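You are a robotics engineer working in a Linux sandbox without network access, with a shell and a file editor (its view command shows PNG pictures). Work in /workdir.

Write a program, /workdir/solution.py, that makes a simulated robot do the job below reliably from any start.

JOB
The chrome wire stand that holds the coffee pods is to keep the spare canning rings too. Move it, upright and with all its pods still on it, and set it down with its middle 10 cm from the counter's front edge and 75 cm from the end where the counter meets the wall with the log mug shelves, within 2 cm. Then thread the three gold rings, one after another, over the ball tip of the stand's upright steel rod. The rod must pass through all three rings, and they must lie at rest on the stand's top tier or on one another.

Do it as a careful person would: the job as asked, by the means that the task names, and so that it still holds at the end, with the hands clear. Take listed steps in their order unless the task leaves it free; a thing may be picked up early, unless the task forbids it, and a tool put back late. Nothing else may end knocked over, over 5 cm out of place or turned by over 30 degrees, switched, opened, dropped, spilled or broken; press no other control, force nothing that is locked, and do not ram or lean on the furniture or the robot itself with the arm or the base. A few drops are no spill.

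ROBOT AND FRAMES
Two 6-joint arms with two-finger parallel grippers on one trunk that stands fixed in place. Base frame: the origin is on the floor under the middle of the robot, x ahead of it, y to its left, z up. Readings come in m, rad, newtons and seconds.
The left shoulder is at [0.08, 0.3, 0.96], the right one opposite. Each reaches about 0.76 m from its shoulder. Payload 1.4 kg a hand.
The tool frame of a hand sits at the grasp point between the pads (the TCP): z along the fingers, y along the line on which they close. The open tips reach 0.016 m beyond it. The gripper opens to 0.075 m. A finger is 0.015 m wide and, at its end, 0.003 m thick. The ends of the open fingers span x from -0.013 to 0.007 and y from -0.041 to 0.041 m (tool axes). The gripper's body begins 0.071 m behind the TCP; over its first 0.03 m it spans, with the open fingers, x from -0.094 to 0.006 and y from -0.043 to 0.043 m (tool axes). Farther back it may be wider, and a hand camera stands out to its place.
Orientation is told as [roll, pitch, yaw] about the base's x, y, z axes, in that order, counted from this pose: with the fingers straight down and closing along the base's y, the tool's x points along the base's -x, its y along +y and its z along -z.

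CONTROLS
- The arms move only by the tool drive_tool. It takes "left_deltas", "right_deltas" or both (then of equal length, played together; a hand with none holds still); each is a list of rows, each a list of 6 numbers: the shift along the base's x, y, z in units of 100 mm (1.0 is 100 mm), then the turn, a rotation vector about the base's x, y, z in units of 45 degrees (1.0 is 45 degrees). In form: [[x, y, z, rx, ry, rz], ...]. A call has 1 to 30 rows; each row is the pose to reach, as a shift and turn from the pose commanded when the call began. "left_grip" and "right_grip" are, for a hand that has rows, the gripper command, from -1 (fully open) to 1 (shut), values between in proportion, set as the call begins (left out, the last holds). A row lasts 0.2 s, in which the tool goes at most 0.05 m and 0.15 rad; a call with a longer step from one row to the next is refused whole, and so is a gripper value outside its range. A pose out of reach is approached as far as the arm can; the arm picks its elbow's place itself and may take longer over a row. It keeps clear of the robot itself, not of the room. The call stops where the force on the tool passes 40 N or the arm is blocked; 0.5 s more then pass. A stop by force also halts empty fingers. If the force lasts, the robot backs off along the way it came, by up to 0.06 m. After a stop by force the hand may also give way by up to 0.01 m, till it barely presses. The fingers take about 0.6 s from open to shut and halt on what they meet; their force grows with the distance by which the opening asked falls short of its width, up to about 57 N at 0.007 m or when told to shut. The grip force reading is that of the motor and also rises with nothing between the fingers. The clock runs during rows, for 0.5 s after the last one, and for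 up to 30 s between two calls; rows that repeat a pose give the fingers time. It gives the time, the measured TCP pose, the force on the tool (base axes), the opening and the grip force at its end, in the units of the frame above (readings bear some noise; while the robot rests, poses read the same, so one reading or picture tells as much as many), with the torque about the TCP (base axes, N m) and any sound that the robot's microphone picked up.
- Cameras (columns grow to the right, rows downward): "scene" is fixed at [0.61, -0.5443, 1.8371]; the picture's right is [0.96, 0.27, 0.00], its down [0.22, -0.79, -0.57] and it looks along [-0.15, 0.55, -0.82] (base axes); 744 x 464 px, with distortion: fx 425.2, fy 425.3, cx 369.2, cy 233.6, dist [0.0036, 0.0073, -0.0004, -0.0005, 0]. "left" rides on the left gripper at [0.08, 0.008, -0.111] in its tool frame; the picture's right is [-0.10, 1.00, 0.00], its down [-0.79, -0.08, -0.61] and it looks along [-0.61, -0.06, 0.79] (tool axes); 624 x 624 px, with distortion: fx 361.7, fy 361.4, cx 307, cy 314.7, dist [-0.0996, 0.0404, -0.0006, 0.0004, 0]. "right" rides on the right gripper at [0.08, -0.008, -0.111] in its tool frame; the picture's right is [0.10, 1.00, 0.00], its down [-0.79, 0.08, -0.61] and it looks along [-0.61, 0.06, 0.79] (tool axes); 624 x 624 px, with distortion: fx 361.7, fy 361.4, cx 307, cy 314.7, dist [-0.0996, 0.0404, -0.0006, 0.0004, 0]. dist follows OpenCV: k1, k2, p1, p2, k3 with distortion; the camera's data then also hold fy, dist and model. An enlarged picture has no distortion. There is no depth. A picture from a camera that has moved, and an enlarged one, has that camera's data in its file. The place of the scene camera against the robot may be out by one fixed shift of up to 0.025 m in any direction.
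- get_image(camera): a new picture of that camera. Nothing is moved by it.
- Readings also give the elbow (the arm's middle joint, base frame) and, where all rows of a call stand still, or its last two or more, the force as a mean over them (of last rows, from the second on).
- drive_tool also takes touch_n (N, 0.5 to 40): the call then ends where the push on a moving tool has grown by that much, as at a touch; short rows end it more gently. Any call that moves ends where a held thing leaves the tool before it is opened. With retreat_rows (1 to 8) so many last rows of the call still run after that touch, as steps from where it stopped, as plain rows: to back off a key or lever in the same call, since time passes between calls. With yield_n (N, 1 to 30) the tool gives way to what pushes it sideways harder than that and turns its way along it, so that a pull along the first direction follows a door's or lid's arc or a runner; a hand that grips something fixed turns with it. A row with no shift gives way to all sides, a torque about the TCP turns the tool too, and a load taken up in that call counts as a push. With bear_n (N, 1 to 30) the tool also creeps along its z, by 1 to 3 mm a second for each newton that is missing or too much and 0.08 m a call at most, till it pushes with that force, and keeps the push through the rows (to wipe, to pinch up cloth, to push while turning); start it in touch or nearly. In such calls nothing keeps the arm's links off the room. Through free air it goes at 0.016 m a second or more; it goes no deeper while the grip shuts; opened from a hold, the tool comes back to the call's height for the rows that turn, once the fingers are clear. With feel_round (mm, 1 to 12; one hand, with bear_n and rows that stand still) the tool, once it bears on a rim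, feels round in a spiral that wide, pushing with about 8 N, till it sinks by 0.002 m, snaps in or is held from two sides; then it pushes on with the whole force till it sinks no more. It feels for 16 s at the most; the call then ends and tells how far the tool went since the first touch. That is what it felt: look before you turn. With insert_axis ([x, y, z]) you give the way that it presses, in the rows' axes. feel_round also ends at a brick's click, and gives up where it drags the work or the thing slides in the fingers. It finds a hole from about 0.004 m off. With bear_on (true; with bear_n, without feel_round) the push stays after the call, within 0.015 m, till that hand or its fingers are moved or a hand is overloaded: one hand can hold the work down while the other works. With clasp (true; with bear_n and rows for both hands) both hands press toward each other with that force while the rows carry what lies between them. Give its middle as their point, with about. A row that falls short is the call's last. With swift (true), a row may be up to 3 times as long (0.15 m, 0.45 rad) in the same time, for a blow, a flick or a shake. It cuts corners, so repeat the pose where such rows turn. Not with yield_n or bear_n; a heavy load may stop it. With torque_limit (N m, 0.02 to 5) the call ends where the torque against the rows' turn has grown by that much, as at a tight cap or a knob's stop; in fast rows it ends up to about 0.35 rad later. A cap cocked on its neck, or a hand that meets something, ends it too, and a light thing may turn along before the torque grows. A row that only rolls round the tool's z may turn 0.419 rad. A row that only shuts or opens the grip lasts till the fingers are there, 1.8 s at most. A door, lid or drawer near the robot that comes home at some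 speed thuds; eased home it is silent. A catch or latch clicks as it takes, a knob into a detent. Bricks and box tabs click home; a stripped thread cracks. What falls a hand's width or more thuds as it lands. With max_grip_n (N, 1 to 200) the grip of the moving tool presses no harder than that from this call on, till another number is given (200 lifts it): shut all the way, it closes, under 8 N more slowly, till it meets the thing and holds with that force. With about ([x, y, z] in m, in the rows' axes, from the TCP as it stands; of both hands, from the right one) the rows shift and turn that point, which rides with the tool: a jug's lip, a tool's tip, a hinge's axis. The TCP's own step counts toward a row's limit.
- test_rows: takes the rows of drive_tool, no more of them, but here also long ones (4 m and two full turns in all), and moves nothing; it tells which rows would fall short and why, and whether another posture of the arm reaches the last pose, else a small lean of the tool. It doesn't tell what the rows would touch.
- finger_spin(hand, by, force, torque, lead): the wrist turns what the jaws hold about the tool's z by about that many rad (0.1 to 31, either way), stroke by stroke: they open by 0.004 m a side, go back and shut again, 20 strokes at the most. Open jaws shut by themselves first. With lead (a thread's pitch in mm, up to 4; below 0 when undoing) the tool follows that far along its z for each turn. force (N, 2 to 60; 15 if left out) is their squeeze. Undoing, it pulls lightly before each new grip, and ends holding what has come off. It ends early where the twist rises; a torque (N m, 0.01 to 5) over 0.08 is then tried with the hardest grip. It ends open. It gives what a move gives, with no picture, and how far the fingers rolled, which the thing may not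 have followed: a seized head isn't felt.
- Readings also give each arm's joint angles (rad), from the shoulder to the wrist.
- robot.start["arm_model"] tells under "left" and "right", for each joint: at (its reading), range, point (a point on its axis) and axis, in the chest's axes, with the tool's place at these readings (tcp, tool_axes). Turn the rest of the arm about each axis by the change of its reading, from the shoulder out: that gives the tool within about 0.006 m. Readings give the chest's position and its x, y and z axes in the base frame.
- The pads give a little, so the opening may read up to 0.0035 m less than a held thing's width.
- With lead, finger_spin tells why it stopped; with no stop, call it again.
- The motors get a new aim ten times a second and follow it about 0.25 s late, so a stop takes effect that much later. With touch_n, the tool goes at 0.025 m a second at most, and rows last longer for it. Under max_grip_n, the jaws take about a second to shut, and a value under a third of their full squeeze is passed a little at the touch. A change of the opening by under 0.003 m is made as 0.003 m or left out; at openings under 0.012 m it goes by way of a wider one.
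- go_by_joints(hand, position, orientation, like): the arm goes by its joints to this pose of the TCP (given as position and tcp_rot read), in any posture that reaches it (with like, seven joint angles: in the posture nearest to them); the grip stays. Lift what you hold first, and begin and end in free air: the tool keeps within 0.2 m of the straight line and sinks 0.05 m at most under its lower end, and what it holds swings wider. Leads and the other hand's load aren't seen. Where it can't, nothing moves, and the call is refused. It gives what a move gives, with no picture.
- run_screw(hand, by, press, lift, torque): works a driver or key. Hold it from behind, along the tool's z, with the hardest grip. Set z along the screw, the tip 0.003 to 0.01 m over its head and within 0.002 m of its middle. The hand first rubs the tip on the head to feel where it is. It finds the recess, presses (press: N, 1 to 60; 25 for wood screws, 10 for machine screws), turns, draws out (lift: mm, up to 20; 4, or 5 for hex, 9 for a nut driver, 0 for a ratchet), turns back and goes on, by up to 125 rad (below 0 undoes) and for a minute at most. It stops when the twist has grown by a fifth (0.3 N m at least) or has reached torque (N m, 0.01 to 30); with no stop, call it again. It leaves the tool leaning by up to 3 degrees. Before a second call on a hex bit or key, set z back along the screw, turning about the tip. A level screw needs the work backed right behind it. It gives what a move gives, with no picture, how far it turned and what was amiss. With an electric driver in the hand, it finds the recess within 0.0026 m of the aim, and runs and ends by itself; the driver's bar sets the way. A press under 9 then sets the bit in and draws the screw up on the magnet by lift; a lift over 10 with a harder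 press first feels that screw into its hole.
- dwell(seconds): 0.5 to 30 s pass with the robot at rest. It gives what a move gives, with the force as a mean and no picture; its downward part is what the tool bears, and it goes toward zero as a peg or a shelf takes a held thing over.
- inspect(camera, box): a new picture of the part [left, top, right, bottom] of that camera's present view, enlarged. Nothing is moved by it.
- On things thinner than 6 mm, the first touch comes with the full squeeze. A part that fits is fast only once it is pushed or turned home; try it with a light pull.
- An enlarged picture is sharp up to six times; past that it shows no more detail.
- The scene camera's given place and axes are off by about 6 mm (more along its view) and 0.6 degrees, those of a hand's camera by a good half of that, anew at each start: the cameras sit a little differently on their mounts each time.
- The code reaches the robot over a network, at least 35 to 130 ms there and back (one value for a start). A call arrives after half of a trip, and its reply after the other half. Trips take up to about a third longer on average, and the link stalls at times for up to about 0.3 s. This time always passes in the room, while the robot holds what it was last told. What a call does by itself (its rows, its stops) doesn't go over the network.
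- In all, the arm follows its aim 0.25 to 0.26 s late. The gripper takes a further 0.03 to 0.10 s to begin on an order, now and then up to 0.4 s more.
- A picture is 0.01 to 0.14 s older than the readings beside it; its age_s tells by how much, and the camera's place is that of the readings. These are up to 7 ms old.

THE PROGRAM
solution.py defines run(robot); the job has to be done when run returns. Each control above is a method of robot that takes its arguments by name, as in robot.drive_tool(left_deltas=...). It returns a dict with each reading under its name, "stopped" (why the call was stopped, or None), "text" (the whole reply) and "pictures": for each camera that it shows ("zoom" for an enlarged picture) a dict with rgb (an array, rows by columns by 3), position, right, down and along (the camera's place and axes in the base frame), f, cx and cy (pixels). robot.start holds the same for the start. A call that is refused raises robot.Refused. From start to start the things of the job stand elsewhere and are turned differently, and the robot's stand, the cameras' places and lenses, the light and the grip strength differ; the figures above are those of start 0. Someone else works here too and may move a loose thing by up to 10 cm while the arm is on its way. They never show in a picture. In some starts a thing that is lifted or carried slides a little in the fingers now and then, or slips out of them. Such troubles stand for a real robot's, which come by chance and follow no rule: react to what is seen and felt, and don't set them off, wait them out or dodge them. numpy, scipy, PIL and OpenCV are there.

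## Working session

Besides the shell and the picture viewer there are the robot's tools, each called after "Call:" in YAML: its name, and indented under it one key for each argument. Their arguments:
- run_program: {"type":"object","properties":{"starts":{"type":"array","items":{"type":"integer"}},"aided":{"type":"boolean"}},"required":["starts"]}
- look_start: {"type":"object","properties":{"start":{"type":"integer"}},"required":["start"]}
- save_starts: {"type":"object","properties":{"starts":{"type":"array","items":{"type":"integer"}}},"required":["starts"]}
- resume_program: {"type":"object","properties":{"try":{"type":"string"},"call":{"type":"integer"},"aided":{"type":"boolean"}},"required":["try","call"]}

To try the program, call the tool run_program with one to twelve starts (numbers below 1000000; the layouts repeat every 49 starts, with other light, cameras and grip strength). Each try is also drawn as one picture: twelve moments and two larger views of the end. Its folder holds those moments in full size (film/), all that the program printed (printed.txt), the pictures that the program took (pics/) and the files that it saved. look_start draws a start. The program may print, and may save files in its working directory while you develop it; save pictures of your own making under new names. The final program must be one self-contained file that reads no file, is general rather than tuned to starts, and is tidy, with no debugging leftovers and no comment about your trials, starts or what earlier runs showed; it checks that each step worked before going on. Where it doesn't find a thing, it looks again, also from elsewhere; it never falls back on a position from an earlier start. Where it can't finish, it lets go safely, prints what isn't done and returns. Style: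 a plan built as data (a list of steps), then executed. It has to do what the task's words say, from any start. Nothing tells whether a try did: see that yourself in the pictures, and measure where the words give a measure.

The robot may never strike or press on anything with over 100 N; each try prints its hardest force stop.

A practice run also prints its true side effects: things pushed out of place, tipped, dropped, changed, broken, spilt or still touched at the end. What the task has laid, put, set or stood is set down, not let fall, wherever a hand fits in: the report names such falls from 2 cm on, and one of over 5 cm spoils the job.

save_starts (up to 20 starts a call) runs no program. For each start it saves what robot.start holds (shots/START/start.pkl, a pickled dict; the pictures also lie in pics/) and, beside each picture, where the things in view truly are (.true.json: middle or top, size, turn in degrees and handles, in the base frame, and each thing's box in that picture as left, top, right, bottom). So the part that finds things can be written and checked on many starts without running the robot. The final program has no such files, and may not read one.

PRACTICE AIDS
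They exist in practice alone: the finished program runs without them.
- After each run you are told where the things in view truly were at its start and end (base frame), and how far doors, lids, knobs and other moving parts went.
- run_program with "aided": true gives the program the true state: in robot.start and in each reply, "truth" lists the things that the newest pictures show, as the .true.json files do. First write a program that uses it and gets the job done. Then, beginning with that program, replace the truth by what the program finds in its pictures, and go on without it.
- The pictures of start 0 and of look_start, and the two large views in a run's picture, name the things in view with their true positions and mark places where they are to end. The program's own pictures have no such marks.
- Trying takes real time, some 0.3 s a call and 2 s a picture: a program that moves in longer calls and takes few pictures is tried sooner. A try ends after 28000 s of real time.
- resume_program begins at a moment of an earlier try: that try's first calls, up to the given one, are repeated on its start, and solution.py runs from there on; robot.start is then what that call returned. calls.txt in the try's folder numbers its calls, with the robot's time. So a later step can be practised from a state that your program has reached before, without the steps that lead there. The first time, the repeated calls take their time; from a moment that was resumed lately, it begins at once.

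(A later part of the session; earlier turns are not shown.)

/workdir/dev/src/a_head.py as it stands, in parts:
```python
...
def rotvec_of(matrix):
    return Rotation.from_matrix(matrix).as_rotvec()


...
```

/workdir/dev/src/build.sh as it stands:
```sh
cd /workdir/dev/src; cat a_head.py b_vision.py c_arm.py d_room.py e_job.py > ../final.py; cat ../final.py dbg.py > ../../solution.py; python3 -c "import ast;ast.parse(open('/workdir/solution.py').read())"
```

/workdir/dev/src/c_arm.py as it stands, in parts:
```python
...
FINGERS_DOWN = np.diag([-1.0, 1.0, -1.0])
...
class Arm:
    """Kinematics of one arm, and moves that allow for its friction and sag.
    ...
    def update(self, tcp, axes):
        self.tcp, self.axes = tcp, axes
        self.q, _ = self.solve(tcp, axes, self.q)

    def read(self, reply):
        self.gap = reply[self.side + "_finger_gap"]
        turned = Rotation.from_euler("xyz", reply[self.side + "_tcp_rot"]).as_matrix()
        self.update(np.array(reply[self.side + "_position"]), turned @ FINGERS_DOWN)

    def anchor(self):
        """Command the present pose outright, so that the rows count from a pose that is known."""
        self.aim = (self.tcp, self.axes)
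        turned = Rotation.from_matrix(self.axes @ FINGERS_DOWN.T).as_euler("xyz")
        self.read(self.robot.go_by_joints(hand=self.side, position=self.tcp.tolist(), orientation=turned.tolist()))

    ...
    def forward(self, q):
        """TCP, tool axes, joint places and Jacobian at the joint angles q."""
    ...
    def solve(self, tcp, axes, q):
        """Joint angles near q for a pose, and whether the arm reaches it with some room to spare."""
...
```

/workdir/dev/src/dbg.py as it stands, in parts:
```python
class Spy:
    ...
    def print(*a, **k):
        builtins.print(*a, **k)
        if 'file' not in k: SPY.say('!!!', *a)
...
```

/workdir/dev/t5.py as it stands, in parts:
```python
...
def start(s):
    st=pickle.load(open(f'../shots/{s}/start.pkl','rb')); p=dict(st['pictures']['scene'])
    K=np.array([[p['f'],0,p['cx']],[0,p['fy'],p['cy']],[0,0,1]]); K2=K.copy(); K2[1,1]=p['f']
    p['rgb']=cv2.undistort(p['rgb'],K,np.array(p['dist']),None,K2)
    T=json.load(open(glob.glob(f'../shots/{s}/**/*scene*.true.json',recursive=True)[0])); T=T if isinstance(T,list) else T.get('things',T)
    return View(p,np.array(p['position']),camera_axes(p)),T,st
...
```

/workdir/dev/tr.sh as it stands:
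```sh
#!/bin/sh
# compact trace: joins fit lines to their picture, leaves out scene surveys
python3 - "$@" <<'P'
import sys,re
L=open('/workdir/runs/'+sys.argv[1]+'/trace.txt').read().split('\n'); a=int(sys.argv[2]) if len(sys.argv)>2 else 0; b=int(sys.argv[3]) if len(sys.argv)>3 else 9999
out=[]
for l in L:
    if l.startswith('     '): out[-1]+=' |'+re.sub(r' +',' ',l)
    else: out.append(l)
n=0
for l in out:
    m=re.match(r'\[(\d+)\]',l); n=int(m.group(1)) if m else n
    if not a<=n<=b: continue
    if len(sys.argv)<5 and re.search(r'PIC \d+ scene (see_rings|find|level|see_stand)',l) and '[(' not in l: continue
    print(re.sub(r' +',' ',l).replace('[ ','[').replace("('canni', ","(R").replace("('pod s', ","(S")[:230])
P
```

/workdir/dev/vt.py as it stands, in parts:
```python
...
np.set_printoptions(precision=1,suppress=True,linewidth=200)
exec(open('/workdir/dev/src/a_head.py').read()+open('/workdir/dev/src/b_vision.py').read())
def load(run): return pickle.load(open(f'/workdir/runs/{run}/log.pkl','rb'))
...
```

Call:
run_program:
  starts: [33,22,3,35]
  aided: true

```text
start 33: the program ran to its end; ended at 478 s after 318 calls; force stops 0; side effects: none; picture: runs/022_start33/film.png
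truly, at the start (base frame, m): pod stand middle [0.656, 0.319, 1.035], turned -180.0 degrees; canning ring middle [0.594, 0.1, 0.917], turned -151.0 degrees; canning ring middle [0.601, -0.018, 0.917], turned -48.0 degrees; canning ring middle [0.699, -0.402, 0.917], turned 166.0 degrees; coffee pod middle [0.625, 0.287, 0.94], turned -180.0 degrees; coffee pod middle [0.624, 0.35, 0.94], turned -180.0 degrees; coffee pod middle [0.688, 0.288, 0.94], turned -180.0 degrees; coffee pod middle [0.687, 0.351, 0.94], turned -180.0 degrees; coffee cabinet right drawer middle [0.717, -0.274, 0.742], slid to 0.0 (shut 0.0, open 0.384); coffee cabinet left drawer middle [0.717, 0.242, 0.742], slid to 0.0 (shut 0.0, open 0.384)
truly, at the end (base frame, m): pod stand middle [0.598, -0.201, 1.035], turned 117.0 degrees; canning ring middle [0.6, -0.204, 1.116], turned 172.0 degrees; canning ring middle [0.603, -0.201, 1.086], turned -69.0 degrees; canning ring middle [0.602, -0.202, 1.101], turned -175.0 degrees; coffee pod middle [0.546, -0.188, 0.94], turned 119.0 degrees; coffee pod middle [0.579, -0.247, 0.94], turned 119.0 degrees; coffee pod middle [0.601, -0.164, 0.94], turned 120.0 degrees; red door curtain middle [0.055, 0.472, 1.195], turned to 0.0 degrees (shut 0.0, open 80.0); coffee pod middle [0.631, -0.216, 0.94], turned 118.0 degrees; back door middle [0.035, 0.631, 0.861], turned to 0.0 degrees (shut 0.0, open 100.0)
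truly, parts that move: coffee cabinet right drawer slides from 0 (shut) to 384 (open) mm: 0 at the start, 0 to 0 on the way, 0 at the end; coffee cabinet left drawer slides from 0 (shut) to 384 (open) mm: 0 at the start, 0 to 0 on the way, 0 at the end; red door curtain turns from 0 (shut) to 80 (open) degrees: 0 at the start, 0 to 0 on the way, 0 at the end; back door turns from 0 (shut) to 100 (open) degrees: 0 at the start, 0 to 0 on the way, 0 at the end; coffee maker lid turns from 0 (shut) to 75 (open) degrees: 54.9 at the start, 54.9 to 54.9 on the way, 54.9 at the end; pendant light switch turns from -25 (shut) to 25 (open) degrees: 25 at the start, 25 to 25 on the way, 25 at the end; ceiling light switch turns from -25 (shut) to 25 (open) degrees: -25 at the start, -25 to -25 on the way, -25 at the end; pod coffee maker large cup button slides from 0 (shut) to 3 (open) mm: -0 at the start, -0 to -0 on the way, -0 at the end
set the stand down at its new place: the right arm was stopped on its way
set the stand down at its new place: the right arm was stopped on its way
set the stand down at its new place: the right arm was stopped on its way
set the stand down at its new place: the right arm was stopped on its way
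set the stand down at its new place: the right arm was stopped on its way
Done: the stand is at its new place with the three rings on its rod.

start 22: the program ran to its end; ended at 311 s after 206 calls; force stops 0; side effects: none; picture: runs/022_start22/film.png
truly, at the start (base frame, m): pod stand middle [0.682, 0.411, 1.035], turned -2.0 degrees; canning ring middle [0.582, 0.122, 0.917], turned -62.0 degrees; canning ring middle [0.613, 0.011, 0.917], turned 86.0 degrees; canning ring middle [0.536, -0.417, 0.917], turned -173.0 degrees; coffee pod middle [0.649, 0.38, 0.94], turned -2.0 degrees; coffee pod middle [0.651, 0.444, 0.94], turned -2.0 degrees; coffee pod middle [0.713, 0.378, 0.94], turned -2.0 degrees; coffee cabinet left drawer middle [0.717, 0.292, 0.742], slid to 0.0 (shut 0.0, open 0.384); coffee pod middle [0.715, 0.442, 0.94], turned -2.0 degrees; coffee cabinet right drawer middle [0.717, -0.224, 0.742], slid to 0.0 (shut 0.0, open 0.384)
truly, at the end (base frame, m): pod stand middle [0.603, -0.146, 1.035], turned -56.0 degrees; canning ring middle [0.611, -0.145, 1.101], turned -86.0 degrees; canning ring middle [0.601, -0.147, 1.086], turned 82.0 degrees; canning ring middle [0.611, -0.143, 1.116], turned -144.0 degrees; coffee pod middle [0.559, -0.138, 0.94], turned -56.0 degrees; coffee pod middle [0.595, -0.19, 0.94], turned -57.0 degrees; red door curtain middle [0.055, 0.522, 1.195], turned to 0.0 degrees (shut 0.0, open 80.0); coffee pod middle [0.611, -0.102, 0.94], turned -56.0 degrees; coffee pod middle [0.647, -0.154, 0.94], turned -56.0 degrees; back door middle [0.035, 0.681, 0.861], turned to 0.0 degrees (shut 0.0, open 100.0)
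truly, parts that move: coffee cabinet left drawer slides from 0 (shut) to 384 (open) mm: 0 at the start, 0 to 0 on the way, 0 at the end; coffee cabinet right drawer slides from 0 (shut) to 384 (open) mm: 0 at the start, 0 to 0 on the way, 0 at the end; red door curtain turns from 0 (shut) to 80 (open) degrees: 0 at the start, 0 to 0 on the way, 0 at the end; back door turns from 0 (shut) to 100 (open) degrees: 0 at the start, 0 to 0 on the way, 0 at the end; coffee maker lid turns from 0 (shut) to 75 (open) degrees: 54.9 at the start, 54.9 to 54.9 on the way, 54.9 at the end; pod coffee maker large cup button slides from 0 (shut) to 3 (open) mm: -0 at the start, -0 to -0 on the way, -0 at the end; pendant light switch turns from -25 (shut) to 25 (open) degrees: 25 at the start, 25 to 25 on the way, 25 at the end; ceiling light switch turns from -25 (shut) to 25 (open) degrees: -25 at the start, -25 to -25 on the way, -25 at the end
thread ring 1: the right hand does not see the thing where it was
thread ring 3: the right arm was stopped on its way
Done: the stand is at its new place with the three rings on its rod.

start 3: the program ran to its end; ended at 285 s after 179 calls; force stops 0; side effects: none; picture: runs/022_start3/film.png
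truly, at the start (base frame, m): pod stand middle [0.69, 0.477, 1.035], turned 83.0 degrees; canning ring middle [0.614, 0.258, 0.917], turned 111.0 degrees; canning ring middle [0.646, 0.029, 0.917], turned 154.0 degrees; canning ring middle [0.693, -0.302, 0.917], turned 165.0 degrees; coffee pod middle [0.655, 0.449, 0.94], turned 83.0 degrees; coffee pod middle [0.662, 0.512, 0.94], turned 83.0 degrees; coffee cabinet left drawer middle [0.717, 0.292, 0.742], slid to 0.0 (shut 0.0, open 0.384); coffee pod middle [0.718, 0.442, 0.94], turned 83.0 degrees; coffee cabinet right drawer middle [0.717, -0.224, 0.742], slid to 0.0 (shut 0.0, open 0.384); coffee pod middle [0.725, 0.505, 0.94], turned 83.0 degrees; back door lever middle [0.348, 0.681, 0.98], turned to -0.0 degrees (shut 0.0, open 45.0)
truly, at the end (base frame, m): pod stand middle [0.597, -0.15, 1.035], turned 9.0 degrees; canning ring middle [0.61, -0.148, 1.116], turned 68.0 degrees; canning ring middle [0.612, -0.15, 1.101], turned 143.0 degrees; canning ring middle [0.6, -0.151, 1.086], turned 169.0 degrees; coffee pod middle [0.571, -0.187, 0.94], turned 9.0 degrees; coffee pod middle [0.56, -0.124, 0.94], turned 9.0 degrees; coffee pod middle [0.633, -0.176, 0.94], turned 9.0 degrees; back door lever middle [0.348, 0.681, 0.98], turned to -0.0 degrees (shut 0.0, open 45.0); red door curtain middle [0.055, 0.522, 1.195], turned to 0.0 degrees (shut 0.0, open 80.0); coffee pod middle [0.623, -0.114, 0.94], turned 9.0 degrees; back door middle [0.035, 0.681, 0.861], turned to 0.0 degrees (shut 0.0, open 100.0)
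truly, parts that move: coffee cabinet left drawer slides from 0 (shut) to 384 (open) mm: 0 at the start, 0 to 0 on the way, 0 at the end; coffee cabinet right drawer slides from 0 (shut) to 384 (open) mm: 0 at the start, 0 to 0 on the way, 0 at the end; back door lever turns from 0 (shut) to 45 (open) degrees: -0 at the start, -0 to -0 on the way, -0 at the end; red door curtain turns from 0 (shut) to 80 (open) degrees: 0 at the start, 0 to 0 on the way, 0 at the end; back door turns from 0 (shut) to 100 (open) degrees: 0 at the start, 0 to 0 on the way, 0 at the end; coffee maker lid turns from 0 (shut) to 75 (open) degrees: 54.9 at the start, 54.9 to 54.9 on the way, 54.9 at the end; ceiling light switch turns from -25 (shut) to 25 (open) degrees: -25 at the start, -25 to -25 on the way, -25 at the end; pod coffee maker small cup button slides from 0 (shut) to 3 (open) mm: -0 at the start, -0 to -0 on the way, -0 at the end
Done: the stand is at its new place with the three rings on its rod.

start 35: the program ran to its end; ended at 166 s after 141 calls; force stops 0; side effects: none; picture: runs/022_start35/film.png
truly, at the start (base frame, m): pod stand middle [0.663, 0.378, 1.035], turned 96.0 degrees; canning ring middle [0.62, 0.092, 0.917], turned -45.0 degrees; canning ring middle [0.595, -0.021, 0.917], turned 172.0 degrees; canning ring middle [0.567, -0.453, 0.917], turned -113.0 degrees; coffee pod middle [0.635, 0.343, 0.94], turned 96.0 degrees; coffee pod middle [0.628, 0.406, 0.94], turned 96.0 degrees; coffee pod middle [0.698, 0.35, 0.94], turned 96.0 degrees; coffee pod middle [0.691, 0.413, 0.94], turned 96.0 degrees; coffee cabinet right drawer middle [0.717, -0.274, 0.742], slid to 0.0 (shut 0.0, open 0.384); coffee cabinet left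 drawer middle [0.717, 0.242, 0.742], slid to 0.0 (shut 0.0, open 0.384)
truly, at the end (base frame, m): pod stand middle [0.596, -0.147, 1.035], turned 44.0 degrees; canning ring middle [0.62, 0.092, 0.917], turned -45.0 degrees; canning ring middle [0.595, -0.021, 0.917], turned 172.0 degrees; canning ring middle [0.567, -0.453, 0.917], turned -113.0 degrees; coffee pod middle [0.551, -0.147, 0.94], turned 44.0 degrees; back door lever middle [0.348, 0.631, 0.98], turned to -0.0 degrees (shut 0.0, open 45.0); coffee pod middle [0.596, -0.192, 0.94], turned 44.0 degrees; red door curtain middle [0.055, 0.472, 1.195], turned to 0.0 degrees (shut 0.0, open 80.0); coffee pod middle [0.597, -0.102, 0.94], turned 44.0 degrees; back door middle [0.035, 0.631, 0.861], turned to 0.0 degrees (shut 0.0, open 100.0); coffee pod middle [0.641, -0.147, 0.94], turned 44.0 degrees
truly, parts that move: coffee cabinet right drawer slides from 0 (shut) to 384 (open) mm: 0 at the start, 0 to 0 on the way, 0 at the end; coffee cabinet left drawer slides from 0 (shut) to 384 (open) mm: 0 at the start, 0 to 0 on the way, 0 at the end; red door curtain turns from 0 (shut) to 80 (open) degrees: 0 at the start, 0 to 0 on the way, 0 at the end; back door turns from 0 (shut) to 100 (open) degrees: 0 at the start, 0 to 0 on the way, 0 at the end; back door lever turns from 0 (shut) to 45 (open) degrees: -0 at the start, -0 to -0 on the way, -0 at the end; coffee maker lid turns from 0 (shut) to 75 (open) degrees: 54.9 at the start, 54.9 to 54.9 on the way, 54.9 at the end; pendant light switch turns from -25 (shut) to 25 (open) degrees: 25 at the start, 25 to 25 on the way, 25 at the end; ceiling light switch turns from -25 (shut) to 25 (open) degrees: -25 at the start, -25 to -25 on the way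, -25 at the end
set the stand down at its new place: the thing before the right hand does not lie as it did
set the stand down at its new place: the thing before the right hand does not lie as it did
set the stand down at its new place: the thing before the right hand does not lie as it did
set the stand down at its new place: the thing before the right hand does not lie as it did
set the stand down at its new place: the thing before the right hand does not lie as it did
set the stand down at its new place: the thing before the right hand does not lie as it did
set the stand down at its new place: the thing before the right hand does not lie as it did
Not done: set the stand down at its new place; look at the rod from close by; thread ring 1; thread ring 2; thread ring 3; see all the pods on the stand
```

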